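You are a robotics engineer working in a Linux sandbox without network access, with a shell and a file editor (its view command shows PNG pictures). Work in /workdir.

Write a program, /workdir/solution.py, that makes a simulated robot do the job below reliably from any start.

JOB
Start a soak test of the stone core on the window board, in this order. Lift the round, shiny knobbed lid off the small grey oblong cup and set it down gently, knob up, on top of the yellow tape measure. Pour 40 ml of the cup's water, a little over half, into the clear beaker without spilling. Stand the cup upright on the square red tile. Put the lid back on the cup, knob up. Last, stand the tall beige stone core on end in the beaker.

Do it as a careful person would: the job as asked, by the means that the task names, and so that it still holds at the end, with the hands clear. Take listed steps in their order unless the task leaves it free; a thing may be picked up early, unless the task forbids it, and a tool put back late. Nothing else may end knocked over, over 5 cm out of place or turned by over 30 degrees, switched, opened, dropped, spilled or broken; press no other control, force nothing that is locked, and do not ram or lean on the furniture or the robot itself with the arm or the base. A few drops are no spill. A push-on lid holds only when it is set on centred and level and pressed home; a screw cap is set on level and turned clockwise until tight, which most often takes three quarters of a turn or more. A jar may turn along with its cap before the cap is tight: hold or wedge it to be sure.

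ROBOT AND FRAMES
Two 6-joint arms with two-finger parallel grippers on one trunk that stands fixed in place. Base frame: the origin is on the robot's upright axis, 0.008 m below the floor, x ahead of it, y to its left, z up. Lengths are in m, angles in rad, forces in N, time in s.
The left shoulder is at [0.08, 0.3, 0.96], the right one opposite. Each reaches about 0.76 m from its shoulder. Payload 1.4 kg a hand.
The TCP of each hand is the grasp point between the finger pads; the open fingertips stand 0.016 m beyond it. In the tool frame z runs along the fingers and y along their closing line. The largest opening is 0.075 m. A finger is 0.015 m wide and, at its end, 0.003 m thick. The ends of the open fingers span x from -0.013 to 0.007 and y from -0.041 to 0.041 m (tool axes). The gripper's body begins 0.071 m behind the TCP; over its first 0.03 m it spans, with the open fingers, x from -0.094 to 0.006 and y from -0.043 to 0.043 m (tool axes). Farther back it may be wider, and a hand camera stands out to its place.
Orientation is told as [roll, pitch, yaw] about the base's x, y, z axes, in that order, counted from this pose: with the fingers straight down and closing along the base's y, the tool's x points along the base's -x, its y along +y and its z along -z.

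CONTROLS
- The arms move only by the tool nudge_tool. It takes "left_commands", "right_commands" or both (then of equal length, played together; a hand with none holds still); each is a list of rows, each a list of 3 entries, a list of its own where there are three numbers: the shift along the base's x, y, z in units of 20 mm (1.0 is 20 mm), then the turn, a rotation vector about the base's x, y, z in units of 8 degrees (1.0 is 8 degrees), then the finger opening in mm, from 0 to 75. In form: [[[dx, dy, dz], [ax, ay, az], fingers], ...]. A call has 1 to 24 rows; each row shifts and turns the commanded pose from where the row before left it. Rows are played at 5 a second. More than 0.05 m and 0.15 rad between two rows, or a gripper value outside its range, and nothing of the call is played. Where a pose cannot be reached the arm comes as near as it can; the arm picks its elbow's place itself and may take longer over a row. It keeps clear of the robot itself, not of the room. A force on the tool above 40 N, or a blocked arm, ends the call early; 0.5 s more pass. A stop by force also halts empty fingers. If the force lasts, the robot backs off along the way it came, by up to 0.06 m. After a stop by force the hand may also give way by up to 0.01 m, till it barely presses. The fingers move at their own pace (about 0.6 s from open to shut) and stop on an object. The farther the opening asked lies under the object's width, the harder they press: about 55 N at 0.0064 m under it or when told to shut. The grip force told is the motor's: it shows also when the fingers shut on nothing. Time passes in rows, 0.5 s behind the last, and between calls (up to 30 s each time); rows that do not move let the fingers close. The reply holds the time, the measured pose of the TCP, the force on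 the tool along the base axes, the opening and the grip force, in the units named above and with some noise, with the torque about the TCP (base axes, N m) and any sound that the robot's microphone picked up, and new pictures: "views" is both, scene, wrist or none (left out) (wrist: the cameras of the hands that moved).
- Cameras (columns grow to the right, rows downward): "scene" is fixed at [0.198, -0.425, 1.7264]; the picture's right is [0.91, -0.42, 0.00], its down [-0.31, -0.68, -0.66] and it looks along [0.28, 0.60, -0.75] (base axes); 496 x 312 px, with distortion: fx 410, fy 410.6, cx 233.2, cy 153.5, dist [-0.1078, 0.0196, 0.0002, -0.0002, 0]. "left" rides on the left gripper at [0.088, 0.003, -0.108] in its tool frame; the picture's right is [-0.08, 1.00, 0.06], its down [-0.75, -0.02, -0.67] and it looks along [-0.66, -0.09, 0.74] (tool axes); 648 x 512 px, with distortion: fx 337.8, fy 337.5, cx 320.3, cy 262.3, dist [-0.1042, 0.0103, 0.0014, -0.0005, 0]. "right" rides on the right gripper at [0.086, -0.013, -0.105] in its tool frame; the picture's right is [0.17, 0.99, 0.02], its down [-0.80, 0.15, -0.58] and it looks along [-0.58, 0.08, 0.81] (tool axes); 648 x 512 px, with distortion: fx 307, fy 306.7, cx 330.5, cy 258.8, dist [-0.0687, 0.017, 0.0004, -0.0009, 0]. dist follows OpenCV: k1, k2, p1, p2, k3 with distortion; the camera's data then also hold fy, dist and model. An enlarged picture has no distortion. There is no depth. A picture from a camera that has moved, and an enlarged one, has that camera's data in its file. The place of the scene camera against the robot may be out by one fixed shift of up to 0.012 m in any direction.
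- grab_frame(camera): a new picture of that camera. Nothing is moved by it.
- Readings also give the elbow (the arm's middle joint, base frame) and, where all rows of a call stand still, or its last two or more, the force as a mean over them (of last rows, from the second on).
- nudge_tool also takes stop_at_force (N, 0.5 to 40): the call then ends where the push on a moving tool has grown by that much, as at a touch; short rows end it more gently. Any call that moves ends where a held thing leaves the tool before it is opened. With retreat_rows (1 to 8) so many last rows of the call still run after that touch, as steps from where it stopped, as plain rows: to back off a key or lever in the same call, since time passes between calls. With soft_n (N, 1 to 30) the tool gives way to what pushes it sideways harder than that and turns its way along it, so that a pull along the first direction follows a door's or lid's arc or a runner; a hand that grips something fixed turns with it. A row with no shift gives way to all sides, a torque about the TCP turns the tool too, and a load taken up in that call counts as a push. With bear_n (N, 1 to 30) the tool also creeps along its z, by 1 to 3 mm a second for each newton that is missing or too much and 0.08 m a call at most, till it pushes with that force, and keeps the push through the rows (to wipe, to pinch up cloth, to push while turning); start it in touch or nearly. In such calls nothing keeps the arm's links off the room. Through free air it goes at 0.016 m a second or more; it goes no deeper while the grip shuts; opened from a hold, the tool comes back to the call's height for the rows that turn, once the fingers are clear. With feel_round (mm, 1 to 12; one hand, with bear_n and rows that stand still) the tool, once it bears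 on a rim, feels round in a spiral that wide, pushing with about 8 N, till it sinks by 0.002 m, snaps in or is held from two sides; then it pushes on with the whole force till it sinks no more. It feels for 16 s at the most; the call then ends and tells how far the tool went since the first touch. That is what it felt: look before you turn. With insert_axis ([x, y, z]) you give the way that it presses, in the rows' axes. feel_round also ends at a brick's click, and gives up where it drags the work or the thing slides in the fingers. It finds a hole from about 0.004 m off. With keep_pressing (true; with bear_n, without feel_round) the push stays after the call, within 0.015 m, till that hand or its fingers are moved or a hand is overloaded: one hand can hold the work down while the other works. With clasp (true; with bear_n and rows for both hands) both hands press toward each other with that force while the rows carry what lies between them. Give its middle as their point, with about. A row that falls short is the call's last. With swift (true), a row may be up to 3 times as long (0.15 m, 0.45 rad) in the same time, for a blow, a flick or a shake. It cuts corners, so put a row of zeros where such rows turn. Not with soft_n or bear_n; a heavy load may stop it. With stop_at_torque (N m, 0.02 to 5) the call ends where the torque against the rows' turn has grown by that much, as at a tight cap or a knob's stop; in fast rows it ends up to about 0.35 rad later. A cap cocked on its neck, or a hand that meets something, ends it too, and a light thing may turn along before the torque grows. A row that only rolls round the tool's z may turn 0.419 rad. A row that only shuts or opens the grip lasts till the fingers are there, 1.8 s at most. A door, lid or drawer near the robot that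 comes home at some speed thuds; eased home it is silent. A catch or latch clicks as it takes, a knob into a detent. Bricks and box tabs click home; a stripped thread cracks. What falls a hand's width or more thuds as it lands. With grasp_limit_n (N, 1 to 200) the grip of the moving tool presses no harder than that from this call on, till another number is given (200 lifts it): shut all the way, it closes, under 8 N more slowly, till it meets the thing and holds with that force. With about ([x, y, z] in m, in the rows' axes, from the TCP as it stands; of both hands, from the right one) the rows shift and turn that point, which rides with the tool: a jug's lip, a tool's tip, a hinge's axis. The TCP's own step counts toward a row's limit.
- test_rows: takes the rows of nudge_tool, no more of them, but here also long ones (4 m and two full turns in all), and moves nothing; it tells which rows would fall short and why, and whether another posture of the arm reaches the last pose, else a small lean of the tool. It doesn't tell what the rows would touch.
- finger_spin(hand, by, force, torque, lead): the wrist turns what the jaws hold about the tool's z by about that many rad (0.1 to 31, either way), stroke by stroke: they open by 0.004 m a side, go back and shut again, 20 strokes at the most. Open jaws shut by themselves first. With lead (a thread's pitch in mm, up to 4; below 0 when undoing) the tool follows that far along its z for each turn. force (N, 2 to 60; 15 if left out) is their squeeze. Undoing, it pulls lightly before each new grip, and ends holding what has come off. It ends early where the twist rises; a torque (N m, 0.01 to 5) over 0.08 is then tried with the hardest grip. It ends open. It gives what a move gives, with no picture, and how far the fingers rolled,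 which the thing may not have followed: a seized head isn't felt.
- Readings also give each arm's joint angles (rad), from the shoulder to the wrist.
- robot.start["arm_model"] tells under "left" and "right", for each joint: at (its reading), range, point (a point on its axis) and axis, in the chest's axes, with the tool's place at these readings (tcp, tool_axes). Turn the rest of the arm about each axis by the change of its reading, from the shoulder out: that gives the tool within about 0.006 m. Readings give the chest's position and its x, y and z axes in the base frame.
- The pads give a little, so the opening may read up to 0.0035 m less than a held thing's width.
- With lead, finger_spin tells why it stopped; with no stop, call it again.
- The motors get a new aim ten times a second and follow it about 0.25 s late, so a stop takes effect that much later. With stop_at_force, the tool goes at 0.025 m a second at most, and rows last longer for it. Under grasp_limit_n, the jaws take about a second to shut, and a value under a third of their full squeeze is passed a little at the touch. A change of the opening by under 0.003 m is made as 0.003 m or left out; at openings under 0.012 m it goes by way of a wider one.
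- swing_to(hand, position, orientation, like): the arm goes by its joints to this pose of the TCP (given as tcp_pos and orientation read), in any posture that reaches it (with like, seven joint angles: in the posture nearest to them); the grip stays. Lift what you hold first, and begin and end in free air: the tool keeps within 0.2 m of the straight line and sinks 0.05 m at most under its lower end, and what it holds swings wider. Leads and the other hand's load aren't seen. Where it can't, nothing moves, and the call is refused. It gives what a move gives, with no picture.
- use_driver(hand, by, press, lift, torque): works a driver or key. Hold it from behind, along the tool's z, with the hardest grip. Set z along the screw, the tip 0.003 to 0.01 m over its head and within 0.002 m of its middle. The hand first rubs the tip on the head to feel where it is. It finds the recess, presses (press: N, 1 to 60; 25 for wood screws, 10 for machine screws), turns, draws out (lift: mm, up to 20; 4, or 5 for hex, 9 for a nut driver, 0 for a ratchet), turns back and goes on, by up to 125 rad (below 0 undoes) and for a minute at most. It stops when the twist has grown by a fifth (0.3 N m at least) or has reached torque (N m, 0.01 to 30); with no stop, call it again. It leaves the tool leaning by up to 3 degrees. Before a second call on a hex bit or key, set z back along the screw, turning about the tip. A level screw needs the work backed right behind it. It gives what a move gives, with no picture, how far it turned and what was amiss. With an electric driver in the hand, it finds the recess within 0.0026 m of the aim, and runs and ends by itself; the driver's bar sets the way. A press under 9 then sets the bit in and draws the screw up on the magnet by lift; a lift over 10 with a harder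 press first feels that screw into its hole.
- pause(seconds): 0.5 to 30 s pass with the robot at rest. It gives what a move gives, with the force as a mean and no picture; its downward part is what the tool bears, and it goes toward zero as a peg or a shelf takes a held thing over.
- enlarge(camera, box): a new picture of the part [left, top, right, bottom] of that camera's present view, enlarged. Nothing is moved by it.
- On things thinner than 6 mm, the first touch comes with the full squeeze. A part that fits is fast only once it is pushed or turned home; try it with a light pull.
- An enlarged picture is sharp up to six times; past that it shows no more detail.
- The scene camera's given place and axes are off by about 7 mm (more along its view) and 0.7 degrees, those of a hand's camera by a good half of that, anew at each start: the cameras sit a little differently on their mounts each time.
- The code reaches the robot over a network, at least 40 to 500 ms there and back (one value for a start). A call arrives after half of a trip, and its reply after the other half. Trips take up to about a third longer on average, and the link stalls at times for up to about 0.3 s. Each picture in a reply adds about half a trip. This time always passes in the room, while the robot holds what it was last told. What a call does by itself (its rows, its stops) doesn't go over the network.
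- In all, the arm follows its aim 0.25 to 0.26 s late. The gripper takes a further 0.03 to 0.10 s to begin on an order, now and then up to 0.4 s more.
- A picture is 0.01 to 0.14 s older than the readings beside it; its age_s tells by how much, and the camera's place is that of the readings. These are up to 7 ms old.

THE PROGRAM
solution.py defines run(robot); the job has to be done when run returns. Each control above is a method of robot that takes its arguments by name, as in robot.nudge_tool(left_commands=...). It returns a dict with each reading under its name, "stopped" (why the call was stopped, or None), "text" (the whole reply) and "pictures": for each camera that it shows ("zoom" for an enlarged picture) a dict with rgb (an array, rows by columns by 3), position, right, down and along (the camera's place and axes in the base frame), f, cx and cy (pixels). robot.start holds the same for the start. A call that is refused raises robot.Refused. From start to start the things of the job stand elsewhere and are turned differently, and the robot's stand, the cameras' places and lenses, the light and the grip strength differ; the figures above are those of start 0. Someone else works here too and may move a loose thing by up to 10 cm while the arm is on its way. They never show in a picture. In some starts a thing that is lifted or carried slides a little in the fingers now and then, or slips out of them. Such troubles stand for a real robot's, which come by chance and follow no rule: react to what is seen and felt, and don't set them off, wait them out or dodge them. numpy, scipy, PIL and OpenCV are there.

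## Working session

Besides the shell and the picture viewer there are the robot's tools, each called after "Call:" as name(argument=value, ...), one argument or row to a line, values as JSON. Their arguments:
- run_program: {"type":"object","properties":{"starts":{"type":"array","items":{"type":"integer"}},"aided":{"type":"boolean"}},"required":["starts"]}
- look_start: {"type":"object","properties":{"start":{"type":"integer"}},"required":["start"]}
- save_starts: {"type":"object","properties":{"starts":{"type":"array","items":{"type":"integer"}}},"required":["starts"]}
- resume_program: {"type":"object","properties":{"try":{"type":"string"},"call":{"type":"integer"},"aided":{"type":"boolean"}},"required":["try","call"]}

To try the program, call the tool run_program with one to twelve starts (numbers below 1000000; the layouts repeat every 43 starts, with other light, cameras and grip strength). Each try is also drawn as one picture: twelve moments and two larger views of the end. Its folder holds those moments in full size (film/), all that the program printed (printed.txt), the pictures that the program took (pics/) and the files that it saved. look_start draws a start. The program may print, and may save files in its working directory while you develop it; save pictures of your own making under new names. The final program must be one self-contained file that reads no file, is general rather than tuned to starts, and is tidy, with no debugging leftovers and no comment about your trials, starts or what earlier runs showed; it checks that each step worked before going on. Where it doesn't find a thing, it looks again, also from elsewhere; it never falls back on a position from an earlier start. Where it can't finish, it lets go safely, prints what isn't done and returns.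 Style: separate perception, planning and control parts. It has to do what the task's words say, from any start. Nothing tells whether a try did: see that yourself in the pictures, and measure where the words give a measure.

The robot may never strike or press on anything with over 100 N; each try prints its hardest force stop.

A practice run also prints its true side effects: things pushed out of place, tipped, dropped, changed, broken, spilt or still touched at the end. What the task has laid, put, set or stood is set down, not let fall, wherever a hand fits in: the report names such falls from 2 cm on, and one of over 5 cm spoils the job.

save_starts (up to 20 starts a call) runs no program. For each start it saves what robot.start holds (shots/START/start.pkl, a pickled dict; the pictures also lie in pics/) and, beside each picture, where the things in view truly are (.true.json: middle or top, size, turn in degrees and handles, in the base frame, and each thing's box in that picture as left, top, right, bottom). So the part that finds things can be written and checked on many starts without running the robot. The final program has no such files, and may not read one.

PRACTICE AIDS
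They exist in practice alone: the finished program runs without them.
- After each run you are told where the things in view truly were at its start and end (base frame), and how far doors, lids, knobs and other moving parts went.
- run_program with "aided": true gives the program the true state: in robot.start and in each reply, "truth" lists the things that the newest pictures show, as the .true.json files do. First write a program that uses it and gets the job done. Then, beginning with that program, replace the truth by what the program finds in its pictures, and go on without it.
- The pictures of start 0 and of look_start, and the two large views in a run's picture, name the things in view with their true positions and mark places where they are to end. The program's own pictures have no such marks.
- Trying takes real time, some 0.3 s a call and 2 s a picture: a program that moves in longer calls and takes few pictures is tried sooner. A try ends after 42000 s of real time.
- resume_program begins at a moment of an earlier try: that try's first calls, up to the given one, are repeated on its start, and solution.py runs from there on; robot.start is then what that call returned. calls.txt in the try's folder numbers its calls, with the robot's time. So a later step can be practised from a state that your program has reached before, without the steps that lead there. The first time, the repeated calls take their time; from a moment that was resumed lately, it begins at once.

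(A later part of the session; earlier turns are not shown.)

View /workdir/tmp/a.png

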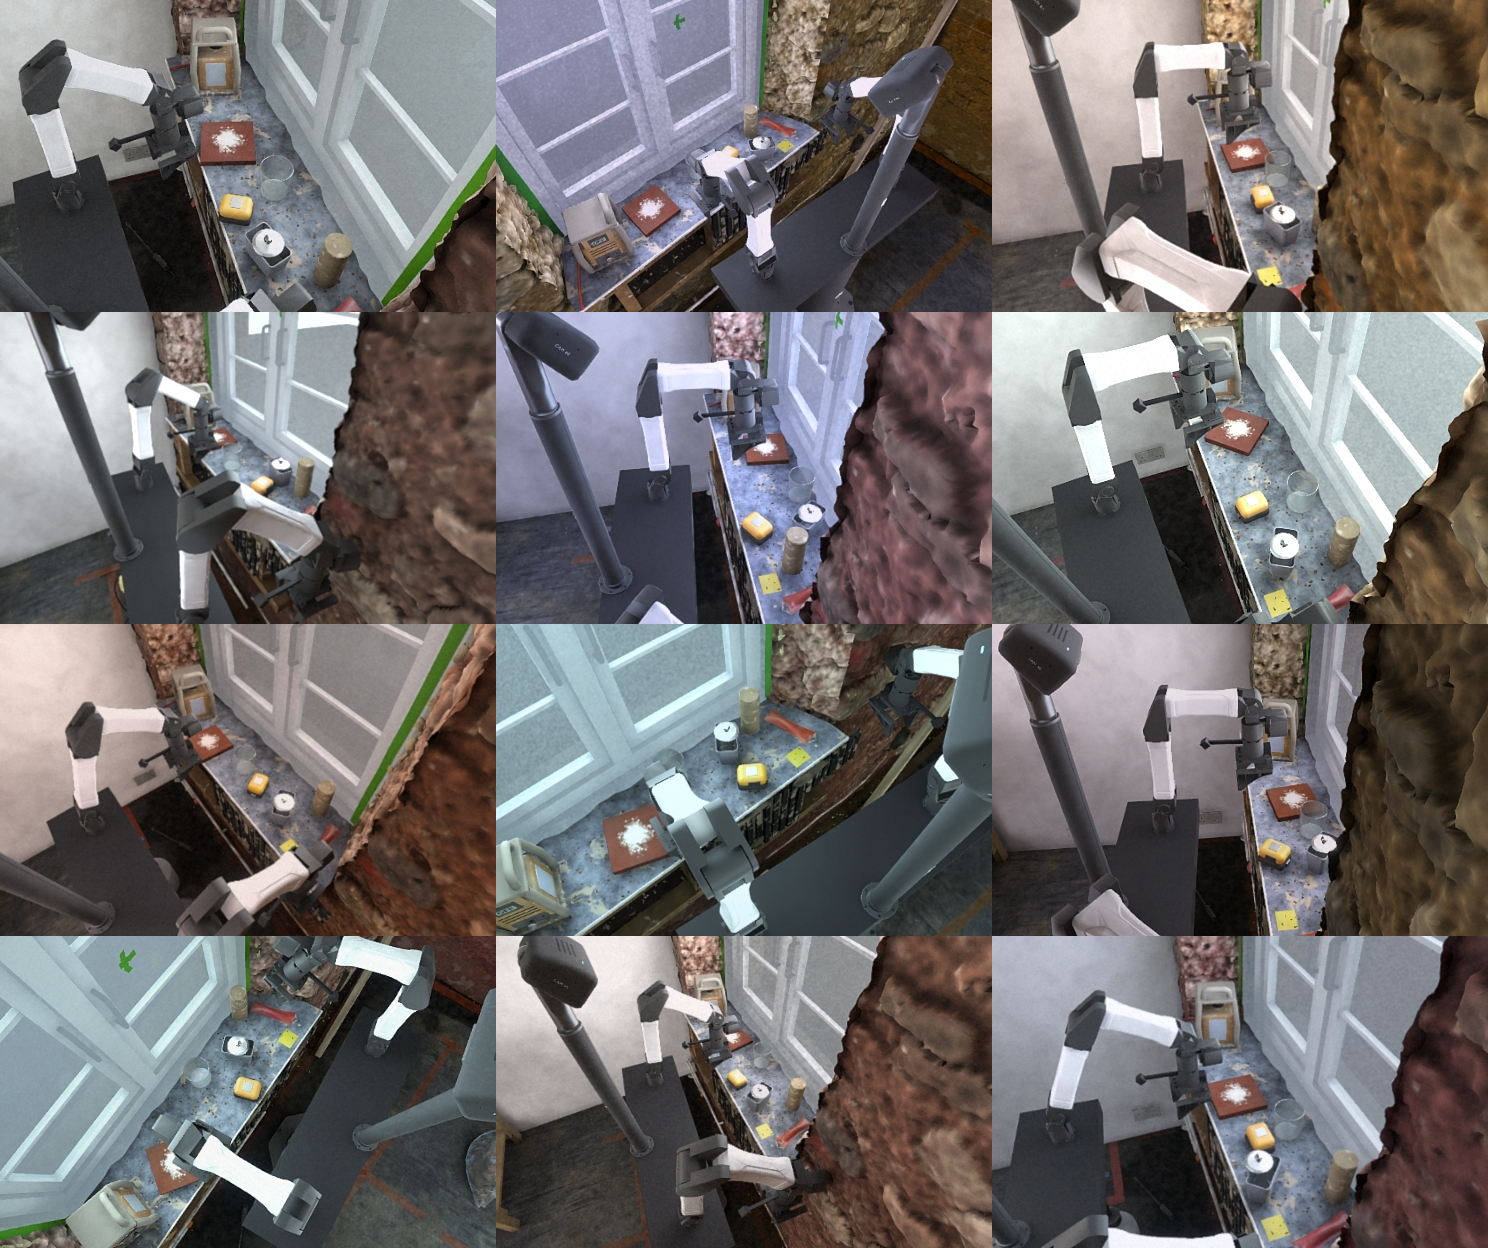

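View /workdir/tmp/b.png

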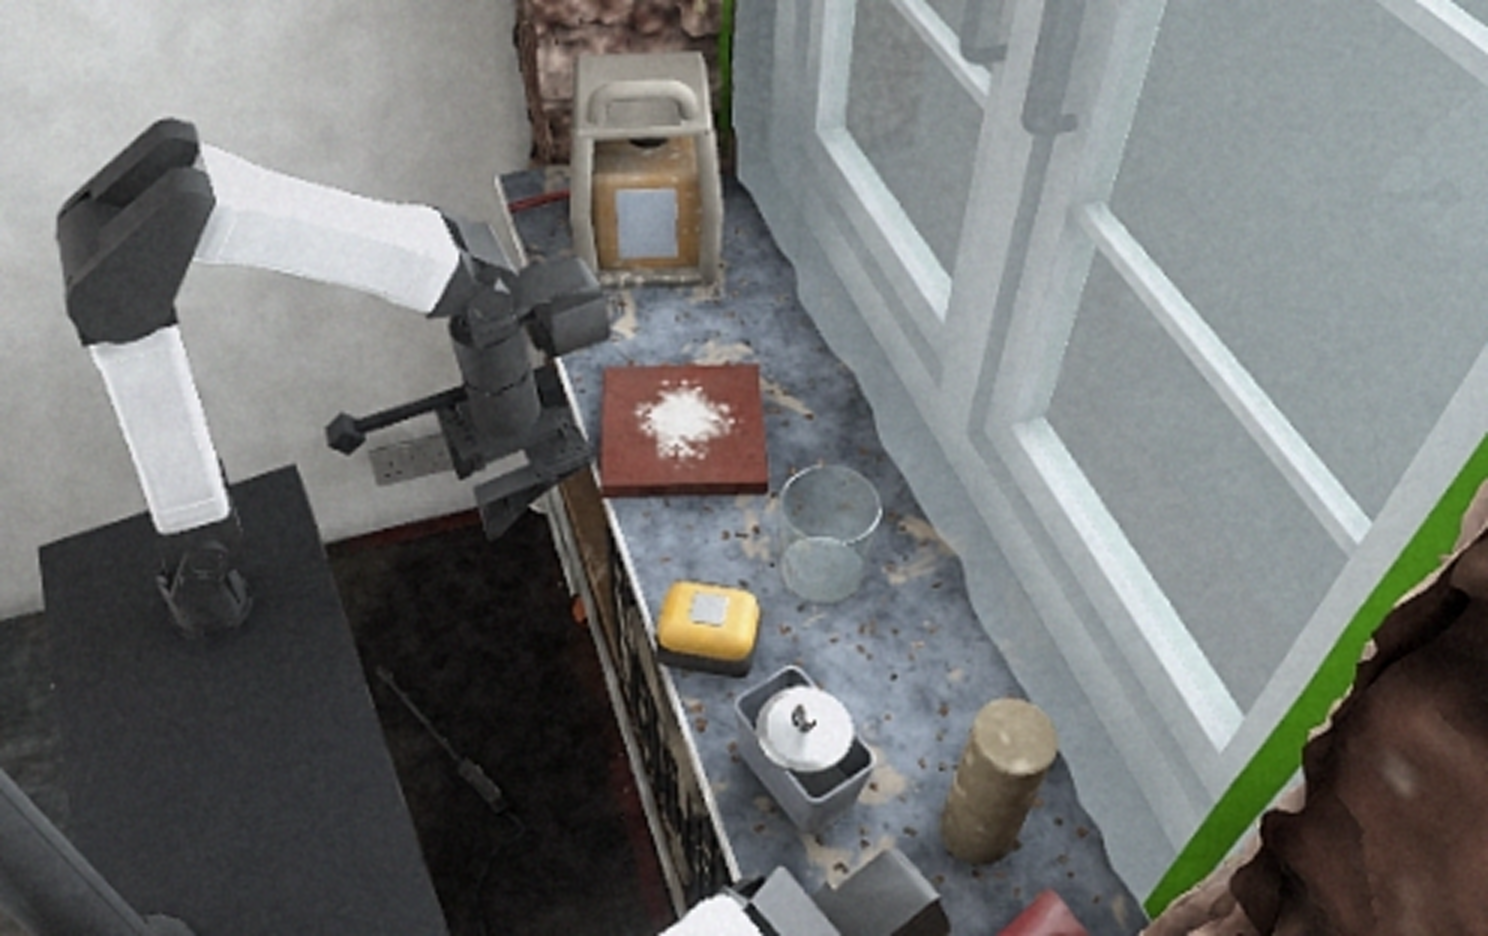

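```bash
cd /workdir; cat > tmp/tab.py <<'E'
import json,pickle,sys,glob,numpy as np
ids=sorted(int(p.split('/')[1]) for p in glob.glob('shots/*'))
for i in ids:
    T={}
    for c in ['scene','left','right']:
        for t in json.load(open(f'shots/{i}/pics/000_{c}.true.json'))['things']: T[t['name']]=t
    d=pickle.load(open(f'shots/{i}/start.pkl','rb'))
    print(i,'L',d['left_tcp_pos'],d['left_orientation'],'R',d['right_tcp_pos'],d['right_orientation'],'cam',d['pictures']['scene']['position'],d['pictures']['scene']['f'],d['pictures']['left']['f'],d['pictures']['right']['f'])
    for n in ['plug','gauging cup','tape measure','test beaker','lifted quarry tile','stone core','laser level']:
        t=T.get(n)
        if t: print('    ',n[:10].ljust(10),t['centre'],t['size'],t['yaw'],t['foot_top_z'],t.get('handles',''))
    print('    ',[n for n in T if n not in ['plug','gauging cup','tape measure','test beaker','lifted quarry tile','stone core','laser level','yellow card','scrap of red barrier tape','tape measure hook','laser level power button','laser level head']])
E
python3 tmp/tab.py
```

```text
0 L [0.3049, 0.299, 0.8876] [-0.007, 0.002, -0.007] R [0.2971, -0.2472, 0.8845] [-0.011, 0.006, -0.002] cam [ 0.198  -0.425   1.7264] 410.0 337.8 307.0
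     plug       [0.442, -0.056, 0.961] [0.068, 0.068, 0.027] 100.0 [0.948, 0.975] [[0.442, -0.056, 0.97]]
     gauging cu [0.442, -0.056, 0.91] [0.1, 0.06, 0.075] 100.0 [0.873, 0.948] 
     tape measu [0.431, 0.08, 0.899] [0.079, 0.062, 0.052] 145.0 [0.873, 0.925] 
     test beake [0.55, 0.109, 0.918] [0.082, 0.08, 0.09] 87.0 [0.873, 0.963] 
     lifted qua [0.505, 0.3, 0.883] [0.15, 0.15, 0.02] 157.0 [0.873, 0.893] 
     stone core [0.543, -0.148, 0.945] [0.056, 0.056, 0.145] -9.0 [0.873, 1.018] 
     laser leve [0.584, 0.573, 0.993] [0.165, 0.155, 0.241] -111.0 [0.873, 1.114] 
     []
1 L [0.3044, 0.3005, 0.8854] [-0.005, 0.005, 0.002] R [0.3034, -0.298, 0.8845] [0.007, 0.009, 0.007] cam [-0.3024  0.644   2.0128] 382.4 340.2 329.4
     plug       [0.44, 0.013, 0.949] [0.068, 0.068, 0.027] -112.0 [0.935, 0.962] [[0.44, 0.013, 0.958]]
     gauging cu [0.44, 0.013, 0.898] [0.1, 0.06, 0.075] -112.0 [0.86, 0.935] 
     tape measu [0.493, 0.134, 0.887] [0.081, 0.063, 0.054] 108.0 [0.86, 0.914] 
     test beake [0.515, 0.258, 0.905] [0.082, 0.08, 0.09] -1.0 [0.86, 0.95] 
     lifted qua [0.465, 0.485, 0.87] [0.15, 0.15, 0.02] -172.0 [0.86, 0.88] 
     stone core [0.558, -0.023, 0.933] [0.056, 0.056, 0.145] 1.0 [0.86, 1.005] 
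     laser leve [0.428, 0.674, 0.981] [0.165, 0.155, 0.241] -98.0 [0.86, 1.101] 
     []
2 L [0.3052, 0.2997, 1.0328] [-0.005, -0.002, -0.005] R [0.2353, -0.4606, 1.0343] [0.0, 0.01, -0.005] cam [ 0.1936 -0.6943  1.6837] 397.9 289.6 330.2
     plug       [0.417, 0.033, 0.945] [0.068, 0.068, 0.027] -65.0 [0.932, 0.959] [[0.417, 0.033, 0.954]]
     gauging cu [0.417, 0.033, 0.894] [0.1, 0.06, 0.075] -65.0 [0.857, 0.932] 
     tape measu [0.39, 0.157, 0.883] [0.079, 0.062, 0.052] -86.0 [0.857, 0.909] 
     test beake [0.459, 0.262, 0.902] [0.082, 0.08, 0.09] -169.0 [0.857, 0.947] 
     lifted qua [0.385, 0.408, 0.867] [0.15, 0.15, 0.02] -83.0 [0.857, 0.877] 
     stone core [0.532, 0.031, 0.929] [0.056, 0.056, 0.145] -116.0 [0.857, 1.002] 
     laser leve [0.387, 0.675, 0.978] [0.165, 0.155, 0.241] -100.0 [0.857, 1.098] 
     []
3 L [0.2925, 0.3784, 0.8845] [0.01, -0.002, -0.011] R [0.2928, -0.3754, 0.8843] [0.003, -0.004, 0.0] cam [ 0.0376 -0.6509  1.5765] 280.3 362.1 262.2
     plug       [0.545, 0.077, 0.963] [0.068, 0.068, 0.027] 87.0 [0.95, 0.977] [[0.545, 0.077, 0.972]]
     gauging cu [0.545, 0.077, 0.912] [0.1, 0.06, 0.075] 87.0 [0.875, 0.95] 
     tape measu [0.447, 0.041, 0.902] [0.082, 0.064, 0.054] 22.0 [0.875, 0.929] 
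     test beake [0.42, 0.247, 0.92] [0.082, 0.08, 0.09] -151.0 [0.875, 0.965] 
     lifted qua [0.439, 0.467, 0.885] [0.15, 0.15, 0.02] 180.0 [0.875, 0.895] 
     stone core [0.579, -0.026, 0.947] [0.056, 0.056, 0.145] -7.0 [0.875, 1.02] 
     laser leve [0.425, 0.677, 0.995] [0.165, 0.155, 0.241] -99.0 [0.875, 1.116] 
     ['offcut of red cord']
4 L [0.3033, 0.3002, 1.032] [-0.007, 0.011, -0.002] R [0.2419, -0.4647, 1.0337] [-0.014, -0.023, -0.002] cam [ 0.2188 -0.5904  1.793 ] 386.2 265.5 320.3
     plug       [0.503, 0.1, 0.947] [0.068, 0.068, 0.027] -139.0 [0.933, 0.96] [[0.503, 0.1, 0.956]]
     gauging cu [0.503, 0.1, 0.896] [0.1, 0.06, 0.075] 41.0 [0.858, 0.933] 
     tape measu [0.352, 0.107, 0.886] [0.085, 0.066, 0.056] 125.0 [0.858, 0.914] 
     test beake [0.512, 0.242, 0.903] [0.082, 0.08, 0.09] -103.0 [0.858, 0.948] 
     lifted qua [0.439, 0.472, 0.868] [0.15, 0.15, 0.02] -2.0 [0.858, 0.878] 
     stone core [0.431, -0.017, 0.931] [0.056, 0.056, 0.145] 64.0 [0.858, 1.003] 
     laser leve [0.381, 0.712, 0.979] [0.165, 0.155, 0.241] -99.0 [0.858, 1.099] 
     []
5 L [0.3066, 0.3018, 1.0293] [0.002, -0.007, 0.002] R [0.3066, -0.3023, 1.0339] [-0.007, -0.499, 0.0] cam [ 0.1843 -0.4151  1.7844] 401.9 386.6 318.7
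     plug       [0.42, -0.052, 0.953] [0.068, 0.068, 0.027] 55.0 [0.94, 0.967] [[0.42, -0.052, 0.962]]
     gauging cu [0.42, -0.052, 0.902] [0.1, 0.06, 0.075] 55.0 [0.865, 0.94] 
     tape measu [0.412, 0.109, 0.892] [0.081, 0.063, 0.053] -178.0 [0.865, 0.918] 
     test beake [0.541, 0.081, 0.91] [0.082, 0.08, 0.09] -155.0 [0.865, 0.955] 
     lifted qua [0.49, 0.391, 0.875] [0.15, 0.15, 0.02] 40.0 [0.865, 0.885] 
     stone core [0.549, -0.102, 0.937] [0.056, 0.056, 0.145] -70.0 [0.865, 1.01] 
     laser leve [0.515, 0.615, 0.986] [0.165, 0.155, 0.241] -109.0 [0.865, 1.106] 
     []
6 L [0.3942, 0.2992, 0.8885] [0.005, 0.01, -0.01] R [0.3956, -0.3034, 0.8842] [-0.009, 0.005, 0.0] cam [ 0.2046 -0.405   1.7414] 289.5 311.0 367.8
     plug       [0.593, -0.08, 0.948] [0.068, 0.068, 0.027] 33.0 [0.935, 0.962] [[0.593, -0.08, 0.957]]
     gauging cu [0.593, -0.08, 0.897] [0.1, 0.06, 0.075] 33.0 [0.86, 0.935] 
     tape measu [0.596, 0.055, 0.886] [0.08, 0.062, 0.053] -155.0 [0.86, 0.913] 
     test beake [0.622, 0.164, 0.905] [0.082, 0.08, 0.09] -82.0 [0.86, 0.95] 
     lifted qua [0.582, 0.359, 0.87] [0.15, 0.15, 0.02] 175.0 [0.86, 0.88] 
     stone core [0.703, -0.152, 0.932] [0.056, 0.056, 0.145] 104.0 [0.86, 1.005] 
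     laser leve [0.654, 0.57, 0.981] [0.165, 0.155, 0.241] -107.0 [0.86, 1.101] 
     []
7 L [0.3053, 0.2995, 0.8844] [0.005, 0.0, -0.01] R [0.2921, -0.3773, 0.8844] [-0.005, -0.002, 0.01] cam [-0.0928  0.3648  1.8268] 405.9 319.0 272.8
     plug       [0.525, 0.067, 0.951] [0.068, 0.068, 0.027] -67.0 [0.938, 0.965] [[0.525, 0.067, 0.96]]
     gauging cu [0.514, 0.076, 0.9] [0.1, 0.06, 0.075] 152.0 [0.863, 0.938] 
     tape measu [0.394, 0.071, 0.889] [0.08, 0.062, 0.053] -119.0 [0.863, 0.916] 
     test beake [0.52, 0.246, 0.908] [0.082, 0.08, 0.09] -44.0 [0.863, 0.953] 
     lifted qua [0.413, 0.408, 0.873] [0.15, 0.15, 0.02] 77.0 [0.863, 0.883] 
     stone core [0.553, -0.026, 0.935] [0.056, 0.056, 0.145] 91.0 [0.863, 1.008] 
     laser leve [0.402, 0.691, 0.983] [0.165, 0.155, 0.241] -98.0 [0.863, 1.104] 
     []
8 L [0.3052, 0.3027, 1.0327] [0.007, 0.002, -0.002] R [0.2348, -0.461, 1.0343] [0.002, 0.011, -0.007] cam [ 0.2776 -0.663   1.7486] 405.9 338.0 290.3
     plug       [0.522, 0.103, 0.956] [0.068, 0.068, 0.027] -130.0 [0.943, 0.97] [[0.522, 0.103, 0.965]]
     gauging cu [0.522, 0.103, 0.905] [0.1, 0.06, 0.075] -130.0 [0.868, 0.943] 
     tape measu [0.392, 0.124, 0.895] [0.083, 0.065, 0.055] -35.0 [0.868, 0.923] 
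     test beake [0.518, 0.232, 0.913] [0.082, 0.08, 0.09] 5.0 [0.868, 0.958] 
     lifted qua [0.482, 0.367, 0.878] [0.15, 0.15, 0.02] -170.0 [0.868, 0.888] 
     stone core [0.561, -0.041, 0.94] [0.056, 0.056, 0.145] -62.0 [0.868, 1.013] 
     laser leve [0.464, 0.695, 0.989] [0.165, 0.155, 0.241] -102.0 [0.868, 1.109] 
     []
9 L [0.3054, 0.3004, 1.0311] [-0.005, 0.0, 0.0] R [0.3898, -0.2235, 1.0377] [0.131, -0.499, -0.035] cam [0.2057 0.2888 1.908 ] 327.3 291.8 286.5
     plug       [0.453, -0.034, 0.957] [0.068, 0.068, 0.027] -160.0 [0.943, 0.97] [[0.453, -0.034, 0.966]]
     gauging cu [0.453, -0.034, 0.906] [0.1, 0.06, 0.075] -160.0 [0.868, 0.943] 
     tape measu [0.361, 0.062, 0.896] [0.084, 0.065, 0.055] 14.0 [0.868, 0.924] 
     test beake [0.52, 0.102, 0.913] [0.082, 0.08, 0.09] 14.0 [0.868, 0.958] 
     lifted qua [0.435, 0.378, 0.878] [0.15, 0.15, 0.02] 52.0 [0.868, 0.888] 
     stone core [0.529, -0.165, 0.941] [0.056, 0.056, 0.145] -3.0 [0.868, 1.013] 
     laser leve [0.478, 0.588, 0.989] [0.165, 0.155, 0.241] -108.0 [0.868, 1.11] 
     ['offcut of red cord']
10 L [0.3057, 0.2988, 0.885] [-0.007, -0.002, -0.006] R [0.2933, -0.3761, 0.8845] [0.004, -0.007, 0.01] cam [ 0.1378 -0.5351  1.7599] 268.0 293.7 299.3
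     plug       [0.43, 0.017, 0.96] [0.068, 0.068, 0.027] -152.0 [0.947, 0.974] [[0.43, 0.017, 0.969]]
     gauging cu [0.43, 0.017, 0.909] [0.1, 0.06, 0.075] -152.0 [0.872, 0.947] 
     tape measu [0.386, 0.147, 0.898] [0.079, 0.061, 0.052] 106.0 [0.872, 0.923] 
     test beake [0.531, 0.221, 0.917] [0.082, 0.08, 0.09] -116.0 [0.872, 0.962] 
     lifted qua [0.458, 0.414, 0.882] [0.15, 0.15, 0.02] -166.0 [0.872, 0.892] 
     stone core [0.552, -0.044, 0.944] [0.056, 0.056, 0.145] 63.0 [0.872, 1.017] 
     laser leve [0.43, 0.664, 0.992] [0.165, 0.155, 0.241] -100.0 [0.872, 1.113] 
     []
11 L [0.3976, 0.3015, 0.8853] [-0.007, -0.003, 0.002] R [0.3963, -0.301, 0.8843] [0.007, 0.002, 0.0] cam [ 0.3542 -0.5338  1.7025] 390.1 322.4 328.5
     plug       [0.552, -0.002, 0.959] [0.068, 0.068, 0.027] -116.0 [0.946, 0.973] [[0.552, -0.002, 0.968]]
     gauging cu [0.557, -0.026, 0.908] [0.1, 0.06, 0.075] -127.0 [0.871, 0.946] 
     tape measu [0.592, 0.106, 0.898] [0.083, 0.064, 0.054] 95.0 [0.871, 0.925] 
     test beake [0.681, 0.133, 0.916] [0.082, 0.08, 0.09] 74.0 [0.871, 0.961] 
     lifted qua [0.578, 0.304, 0.881] [0.15, 0.15, 0.02] 3.0 [0.871, 0.891] 
     stone core [0.722, -0.095, 0.943] [0.056, 0.056, 0.145] 161.0 [0.871, 1.016] 
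     laser leve [0.599, 0.635, 0.991] [0.165, 0.155, 0.241] -101.0 [0.871, 1.112] 
     []
12 L [0.3931, 0.2995, 0.893] [0.009, 0.018, -0.012] R [0.3058, -0.2991, 0.8845] [0.007, -0.003, 0.004] cam [0.5188 0.7008 1.6163] 336.7 339.2 311.3
     plug       [0.473, -0.109, 0.958] [0.068, 0.068, 0.027] 142.0 [0.944, 0.971] [[0.473, -0.109, 0.967]]
     gauging cu [0.473, -0.109, 0.907] [0.1, 0.06, 0.075] 142.0 [0.869, 0.944] 
     tape measu [0.504, 0.096, 0.896] [0.081, 0.063, 0.054] -158.0 [0.869, 0.923] 
     test beake [0.657, 0.09, 0.914] [0.082, 0.08, 0.09] -77.0 [0.869, 0.959] 
     lifted qua [0.595, 0.274, 0.879] [0.15, 0.15, 0.02] -88.0 [0.869, 0.889] 
     stone core [0.658, -0.065, 0.942] [0.056, 0.056, 0.145] 17.0 [0.869, 1.014] 
     laser leve [0.631, 0.549, 0.99] [0.165, 0.155, 0.241] -110.0 [0.869, 1.111] 
     []
13 L [0.3052, 0.3027, 1.0328] [0.009, 0.002, 0.002] R [0.237, -0.4623, 1.0344] [-0.007, 0.0, -0.004] cam [ 0.0057 -1.1986  2.1987] 386.2 269.1 342.0
     plug       [0.543, 0.042, 0.947] [0.068, 0.068, 0.027] 6.0 [0.934, 0.961] [[0.543, 0.042, 0.956]]
     gauging cu [0.543, 0.042, 0.896] [0.1, 0.06, 0.075] 6.0 [0.859, 0.934] 
     tape measu [0.414, 0.128, 0.885] [0.079, 0.061, 0.052] 177.0 [0.859, 0.911] 
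     test beake [0.514, 0.296, 0.904] [0.082, 0.08, 0.09] 28.0 [0.859, 0.949] 
     lifted qua [0.442, 0.425, 0.869] [0.15, 0.15, 0.02] -88.0 [0.859, 0.879] 
     stone core [0.53, -0.037, 0.931] [0.056, 0.056, 0.145] -164.0 [0.859, 1.004] 
     laser leve [0.434, 0.658, 0.979] [0.165, 0.155, 0.241] -100.0 [0.859, 1.1] 
     []
14 L [0.3013, 0.3019, 0.8898] [0.003, 0.015, 0.0] R [0.3888, -0.2188, 0.8862] [0.009, -0.01, 0.007] cam [0.027  0.5175 1.7225] 343.9 343.8 320.9
     plug       [0.469, 0.058, 0.947] [0.068, 0.068, 0.027] 106.0 [0.934, 0.961] [[0.469, 0.058, 0.956]]
     gauging cu [0.469, 0.058, 0.896] [0.1, 0.06, 0.075] 106.0 [0.859, 0.934] 
     tape measu [0.387, 0.013, 0.885] [0.079, 0.061, 0.052] 91.0 [0.859, 0.911] 
     test beake [0.523, 0.183, 0.904] [0.082, 0.08, 0.09] 105.0 [0.859, 0.949] 
     lifted qua [0.43, 0.363, 0.869] [0.15, 0.15, 0.02] -158.0 [0.859, 0.879] 
     stone core [0.573, -0.025, 0.931] [0.056, 0.056, 0.145] -87.0 [0.859, 1.004] 
     laser leve [0.459, 0.628, 0.979] [0.165, 0.155, 0.241] -101.0 [0.859, 1.1] 
     []
15 L [0.307, 0.3, 0.8848] [0.007, -0.007, -0.01] R [0.303, -0.3, 0.8843] [-0.007, 0.01, 0.012] cam [ 0.3336 -0.4598  1.7594] 397.9 289.8 303.1
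     plug       [0.411, -0.022, 0.947] [0.068, 0.068, 0.027] -148.0 [0.934, 0.961] [[0.411, -0.022, 0.956]]
     gauging cu [0.411, -0.022, 0.896] [0.1, 0.06, 0.075] -148.0 [0.859, 0.934] 
     tape measu [0.426, 0.194, 0.886] [0.082, 0.064, 0.054] -91.0 [0.859, 0.913] 
     test beake [0.525, 0.216, 0.904] [0.082, 0.08, 0.09] -50.0 [0.859, 0.949] 
     lifted qua [0.408, 0.385, 0.869] [0.15, 0.15, 0.02] -3.0 [0.859, 0.879] 
     stone core [0.553, -0.005, 0.931] [0.056, 0.056, 0.145] -80.0 [0.859, 1.004] 
     laser leve [0.415, 0.67, 0.979] [0.165, 0.155, 0.241] -97.0 [0.859, 1.1] 
     []
16 L [0.3058, 0.2997, 0.8852] [0.005, -0.002, -0.01] R [0.3063, -0.3005, 0.8846] [0.007, -0.004, 0.0] cam [ 0.2687 -0.6614  2.0816] 390.1 278.3 328.7
     plug       [0.458, 0.04, 0.957] [0.068, 0.068, 0.027] -128.0 [0.944, 0.971] [[0.458, 0.04, 0.966]]
     gauging cu [0.485, 0.049, 0.906] [0.1, 0.06, 0.075] 19.0 [0.869, 0.944] 
     tape measu [0.44, 0.239, 0.895] [0.081, 0.063, 0.053] -31.0 [0.869, 0.922] 
     test beake [0.564, 0.306, 0.914] [0.082, 0.08, 0.09] -149.0 [0.869, 0.959] 
     lifted qua [0.467, 0.473, 0.879] [0.15, 0.15, 0.02] 123.0 [0.869, 0.889] 
     stone core [0.586, 0.102, 0.941] [0.056, 0.056, 0.145] 15.0 [0.869, 1.014] 
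     laser leve [0.428, 0.713, 0.989] [0.165, 0.155, 0.241] -97.0 [0.869, 1.11] 
     []
17 L [0.3962, 0.3032, 0.8861] [0.004, 0.004, 0.004] R [0.3059, -0.2995, 0.8843] [0.007, -0.004, 0.001] cam [ 0.0493 -0.437   1.6762] 283.4 334.8 350.2
     plug       [0.478, -0.09, 0.951] [0.068, 0.068, 0.027] 42.0 [0.937, 0.964] [[0.478, -0.09, 0.96]]
     gauging cu [0.478, -0.09, 0.9] [0.1, 0.06, 0.075] 42.0 [0.862, 0.937] 
     tape measu [0.517, 0.047, 0.889] [0.081, 0.063, 0.053] -179.0 [0.862, 0.915] 
     test beake [0.584, 0.149, 0.907] [0.082, 0.08, 0.09] 166.0 [0.862, 0.952] 
     lifted qua [0.605, 0.333, 0.872] [0.15, 0.15, 0.02] 112.0 [0.862, 0.882] 
     stone core [0.63, -0.053, 0.935] [0.056, 0.056, 0.145] 94.0 [0.862, 1.007] 
     laser leve [0.624, 0.563, 0.983] [0.165, 0.155, 0.241] -109.0 [0.862, 1.103] 
     []
18 L [0.3058, 0.3007, 0.8844] [-0.005, -0.002, 0.002] R [0.3024, -0.3021, 0.8841] [-0.005, 0.012, -0.002] cam [ 0.1999 -0.698   2.0241] 405.9 287.9 318.0
     plug       [0.444, 0.106, 0.95] [0.068, 0.068, 0.027] -18.0 [0.936, 0.963] [[0.444, 0.106, 0.959]]
     gauging cu [0.444, 0.106, 0.899] [0.1, 0.06, 0.075] -18.0 [0.861, 0.936] 
     tape measu [0.394, 0.222, 0.888] [0.08, 0.062, 0.053] 64.0 [0.861, 0.914] 
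     test beake [0.52, 0.316, 0.907] [0.082, 0.08, 0.09] 54.0 [0.861, 0.952] 
     lifted qua [0.482, 0.467, 0.871] [0.15, 0.15, 0.02] 25.0 [0.861, 0.881] 
     stone core [0.596, -0.002, 0.934] [0.056, 0.056, 0.145] -153.0 [0.861, 1.006] 
     laser leve [0.434, 0.675, 0.982] [0.165, 0.155, 0.241] -97.0 [0.861, 1.103] 
     []
19 L [0.3069, 0.3007, 0.8868] [-0.007, -0.007, 0.002] R [0.3889, -0.2211, 0.8861] [0.01, -0.009, 0.002] cam [-0.0573  0.8222  1.8975] 397.9 297.1 315.5
     plug       [0.402, -0.035, 0.95] [0.068, 0.068, 0.027] -11.0 [0.936, 0.963] [[0.402, -0.035, 0.959]]
     gauging cu [0.402, -0.035, 0.899] [0.1, 0.06, 0.075] -11.0 [0.861, 0.936] 
     tape measu [0.359, 0.125, 0.888] [0.08, 0.062, 0.053] -122.0 [0.861, 0.914] 
     test beake [0.476, 0.082, 0.906] [0.082, 0.08, 0.09] -33.0 [0.861, 0.951] 
     lifted qua [0.463, 0.309, 0.871] [0.15, 0.15, 0.02] -20.0 [0.861, 0.881] 
     stone core [0.507, -0.039, 0.934] [0.056, 0.056, 0.145] 41.0 [0.861, 1.006] 
     laser leve [0.453, 0.602, 0.982] [0.165, 0.155, 0.241] -105.0 [0.861, 1.103] 
     ['offcut of red cord']
```

Call:
save_starts(
  starts=[20,21,22,23,24,25,26,27,28,29,30,31,32,43,44,50,54,86],
)

```text
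shots/20: start.pkl, pics/000_scene.true.json, pics/000_right.true.json, pics/000_left.true.json
shots/21: start.pkl, pics/000_scene.true.json, pics/000_right.true.json, pics/000_left.true.json
shots/22: start.pkl, pics/000_scene.true.json, pics/000_right.true.json, pics/000_left.true.json
shots/23: start.pkl, pics/000_scene.true.json, pics/000_right.true.json, pics/000_left.true.json
shots/24: start.pkl, pics/000_scene.true.json, pics/000_right.true.json, pics/000_left.true.json
shots/25: start.pkl, pics/000_scene.true.json, pics/000_right.true.json, pics/000_left.true.json
shots/26: start.pkl, pics/000_scene.true.json, pics/000_right.true.json, pics/000_left.true.json
shots/27: start.pkl, pics/000_scene.true.json, pics/000_right.true.json, pics/000_left.true.json
shots/28: start.pkl, pics/000_scene.true.json, pics/000_right.true.json, pics/000_left.true.json
shots/29: start.pkl, pics/000_scene.true.json, pics/000_right.true.json, pics/000_left.true.json
shots/30: start.pkl, pics/000_scene.true.json, pics/000_right.true.json, pics/000_left.true.json
shots/31: start.pkl, pics/000_scene.true.json, pics/000_right.true.json, pics/000_left.true.json
shots/32: start.pkl, pics/000_scene.true.json, pics/000_right.true.json, pics/000_left.true.json
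shots/43: start.pkl, pics/000_scene.true.json, pics/000_right.true.json, pics/000_left.true.json
shots/44: start.pkl, pics/000_scene.true.json, pics/000_right.true.json, pics/000_left.true.json
shots/50: start.pkl, pics/000_scene.true.json, pics/000_right.true.json, pics/000_left.true.json
shots/54: start.pkl, pics/000_scene.true.json, pics/000_right.true.json, pics/000_left.true.json
shots/86: start.pkl, pics/000_scene.true.json, pics/000_right.true.json, pics/000_left.true.json
```

```bash
cd /workdir; cat > tmp/tab2.py <<'E'
import json,pickle,sys,glob,numpy as np
ids=sorted(int(p.split('/')[1]) for p in glob.glob('shots/*'))
for i in ids:
    if i<20: continue
    T={}
    for c in ['scene','left','right']:
        for t in json.load(open(f'shots/{i}/pics/000_{c}.true.json'))['things']: T[t['name']]=t
    d=pickle.load(open(f'shots/{i}/start.pkl','rb'))
    s=f"{i} z{T['gauging cup']['foot_top_z'][0]} "
    for n in ['plug','gauging cup','tape measure','test beaker','lifted quarry tile','stone core']:
        t=T.get(n)
        if t: s+=f"{n[-4:]} {t['centre'][0]:.3f},{t['centre'][1]:.3f}"+(f",{t['yaw']%180:.0f} " if 'cup' in n else ' ')
    print(s, [T[n]['size'][0] for n in ['plug','gauging cup','test beaker','stone core']])
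E
python3 tmp/tab2.py
```

```text
20 z0.856 plug 0.391,-0.025  cup 0.391,-0.025,92 sure 0.504,0.116 aker 0.503,0.215 tile 0.523,0.351 core 0.602,0.003  [0.068, 0.1, 0.082, 0.056]
21 z0.856 plug 0.462,0.069  cup 0.462,0.069,177 sure 0.338,0.181 aker 0.430,0.250 tile 0.426,0.448 core 0.519,-0.027  [0.068, 0.1, 0.082, 0.056]
22 z0.866 plug 0.431,-0.068  cup 0.431,-0.068,0 sure 0.485,0.090 aker 0.512,0.192 tile 0.450,0.340 core 0.566,-0.143  [0.068, 0.1, 0.082, 0.056]
23 z0.861 plug 0.541,-0.007  cup 0.541,-0.007,89 sure 0.575,0.121 aker 0.539,0.230 tile 0.613,0.450 core 0.663,-0.053  [0.068, 0.1, 0.082, 0.056]
24 z0.871 plug 0.442,0.025  cup 0.442,0.025,140 sure 0.512,0.150 aker 0.523,0.250 tile 0.482,0.431 core 0.613,0.018  [0.068, 0.1, 0.082, 0.056]
25 z0.874 plug 0.413,0.060  cup 0.413,0.060,70 sure 0.384,0.218 aker 0.548,0.144 tile 0.431,0.387 core 0.549,-0.032  [0.068, 0.1, 0.082, 0.056]
26 z0.874 plug 0.508,0.053  cup 0.508,0.053,108 sure 0.443,0.161 aker 0.515,0.253 tile 0.439,0.427 core 0.525,-0.048  [0.068, 0.1, 0.082, 0.056]
27 z0.87 plug 0.472,0.015  cup 0.472,0.015,159 sure 0.359,0.065 aker 0.501,0.128 tile 0.458,0.397 core 0.500,-0.151  [0.068, 0.1, 0.082, 0.056]
28 z0.865 plug 0.584,0.001  cup 0.584,0.001,41 sure 0.686,0.155 aker 0.518,0.243 tile 0.531,0.422 core 0.698,-0.030  [0.068, 0.1, 0.082, 0.056]
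29 z0.868 plug 0.618,-0.089  cup 0.618,-0.089,1 sure 0.567,-0.003 aker 0.574,0.158 tile 0.651,0.344 core 0.710,-0.023  [0.068, 0.1, 0.082, 0.056]
30 z0.86 plug 0.415,0.114  cup 0.415,0.114,109 sure 0.386,0.230 aker 0.549,0.234 tile 0.423,0.377 core 0.585,0.035  [0.068, 0.1, 0.082, 0.056]
31 z0.863 plug 0.472,-0.059  cup 0.472,-0.059,4 sure 0.485,0.045 aker 0.425,0.161 tile 0.486,0.315 core 0.424,-0.174  [0.068, 0.1, 0.082, 0.056]
32 z0.862 plug 0.543,0.009  cup 0.543,0.009,5 sure 0.405,0.024 aker 0.504,0.174 tile 0.526,0.367 core 0.541,-0.140  [0.068, 0.1, 0.082, 0.056]
43 z0.873 plug 0.442,-0.056  cup 0.442,-0.056,100 sure 0.431,0.080 aker 0.550,0.109 tile 0.505,0.300 core 0.543,-0.148  [0.068, 0.1, 0.082, 0.056]
44 z0.86 plug 0.440,0.013  cup 0.440,0.013,68 sure 0.493,0.134 aker 0.515,0.258 tile 0.465,0.485 core 0.558,-0.023  [0.068, 0.1, 0.082, 0.056]
50 z0.863 plug 0.525,0.067  cup 0.514,0.076,152 sure 0.394,0.071 aker 0.520,0.246 tile 0.413,0.408 core 0.553,-0.026  [0.068, 0.1, 0.082, 0.056]
54 z0.871 plug 0.552,-0.002  cup 0.557,-0.026,53 sure 0.592,0.106 aker 0.681,0.133 tile 0.578,0.304 core 0.722,-0.095  [0.068, 0.1, 0.082, 0.056]
86 z0.873 plug 0.442,-0.056  cup 0.442,-0.056,100 sure 0.431,0.080 aker 0.550,0.109 tile 0.505,0.300 core 0.543,-0.148  [0.068, 0.1, 0.082, 0.056]
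```

```bash
cd /workdir; mkdir -p dev; cat > dev/util.py <<'E'
import json,pickle,numpy as np,cv2
def truth(i):
    T={}
    for c in ['scene','left','right']:
        for t in json.load(open(f'/workdir/shots/{i}/pics/000_{c}.true.json'))['things']: T[t['name']]=t
    return T
def start(i): return pickle.load(open(f'/workdir/shots/{i}/start.pkl','rb'))
def proj(p,X):
    X=np.asarray(X,float); d=X-p['position']
    z=d@p['along']; x=d@p['right']/z; y=d@p['down']/z
    k=p.get('dist',np.zeros(5)); r=x*x+y*y; g=1+k[0]*r+k[1]*r*r
    return np.stack([p['f']*(x*g+2*k[2]*x*y+k[3]*(r+2*x*x))+p['cx'],p.get('fy',p['f'])*(y*g+k[2]*(r+2*y*y)+2*k[3]*x*y)+p['cy']],-1)
def sheet(ims,n,path,scale=1):
    h=max(i.shape[0] for i in ims); w=max(i.shape[1] for i in ims)
    ims=[cv2.copyMakeBorder(i if i.ndim==3 else cv2.cvtColor(i,cv2.COLOR_GRAY2RGB),0,h-i.shape[0],0,w-i.shape[1],cv2.BORDER_CONSTANT) for i in ims]
    while len(ims)%n: ims.append(np.zeros_like(ims[0]))
    o=np.vstack([np.hstack(ims[i:i+n]) for i in range(0,len(ims),n)])
    if scale!=1: o=cv2.resize(o,None,fx=scale,fy=scale,interpolation=cv2.INTER_AREA if scale<1 else cv2.INTER_CUBIC)
    cv2.imwrite(path,o[...,::-1])
E
cat > tmp/ortho.py <<'E'
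import sys; sys.path.insert(0,'dev')
from util import *
ims=[]
for i in [0,1,5,6,9,11,12,14,17,21,28,29]:
    T=truth(i); d=start(i); p=d['pictures']['scene']; z=T['gauging cup']['foot_top_z'][0]
    xs=np.arange(1.0,0.1,-0.003); ys=np.arange(0.9,-0.55,-0.003)
    X,Y=np.meshgrid(xs,ys,indexing='ij'); uv=proj(p,np.stack([X,Y,0*X+z],-1)).astype(np.float32)
    im=cv2.remap(p['rgb'],uv[...,0],uv[...,1],cv2.INTER_CUBIC)
    for x in np.arange(0.2,1,0.1): cv2.line(im,(0,int((1-x)/.003)),(12,int((1-x)/.003)),(255,255,0)); cv2.putText(im,f'{x:.1f}',(14,int((1-x)/.003)+4),0,0.35,(255,255,0))
    for y in np.arange(-0.5,0.9,0.1): cv2.putText(im,f'|{y:.1f}',(int((0.9-y)/.003),295),0,0.3,(255,255,0))
    for s in ['left','right']:
        q=d[s+'_tcp_pos']; cv2.circle(im,(int((0.9-q[1])/.003),int((1-q[0])/.003)),4,(0,255,0))
    cv2.putText(im,str(i),(50,20),0,0.7,(255,0,0),2)
    ims.append(im)
sheet(ims,3,'tmp/a.png')
E
python3 tmp/ortho.py
```

```text
(no output)
```

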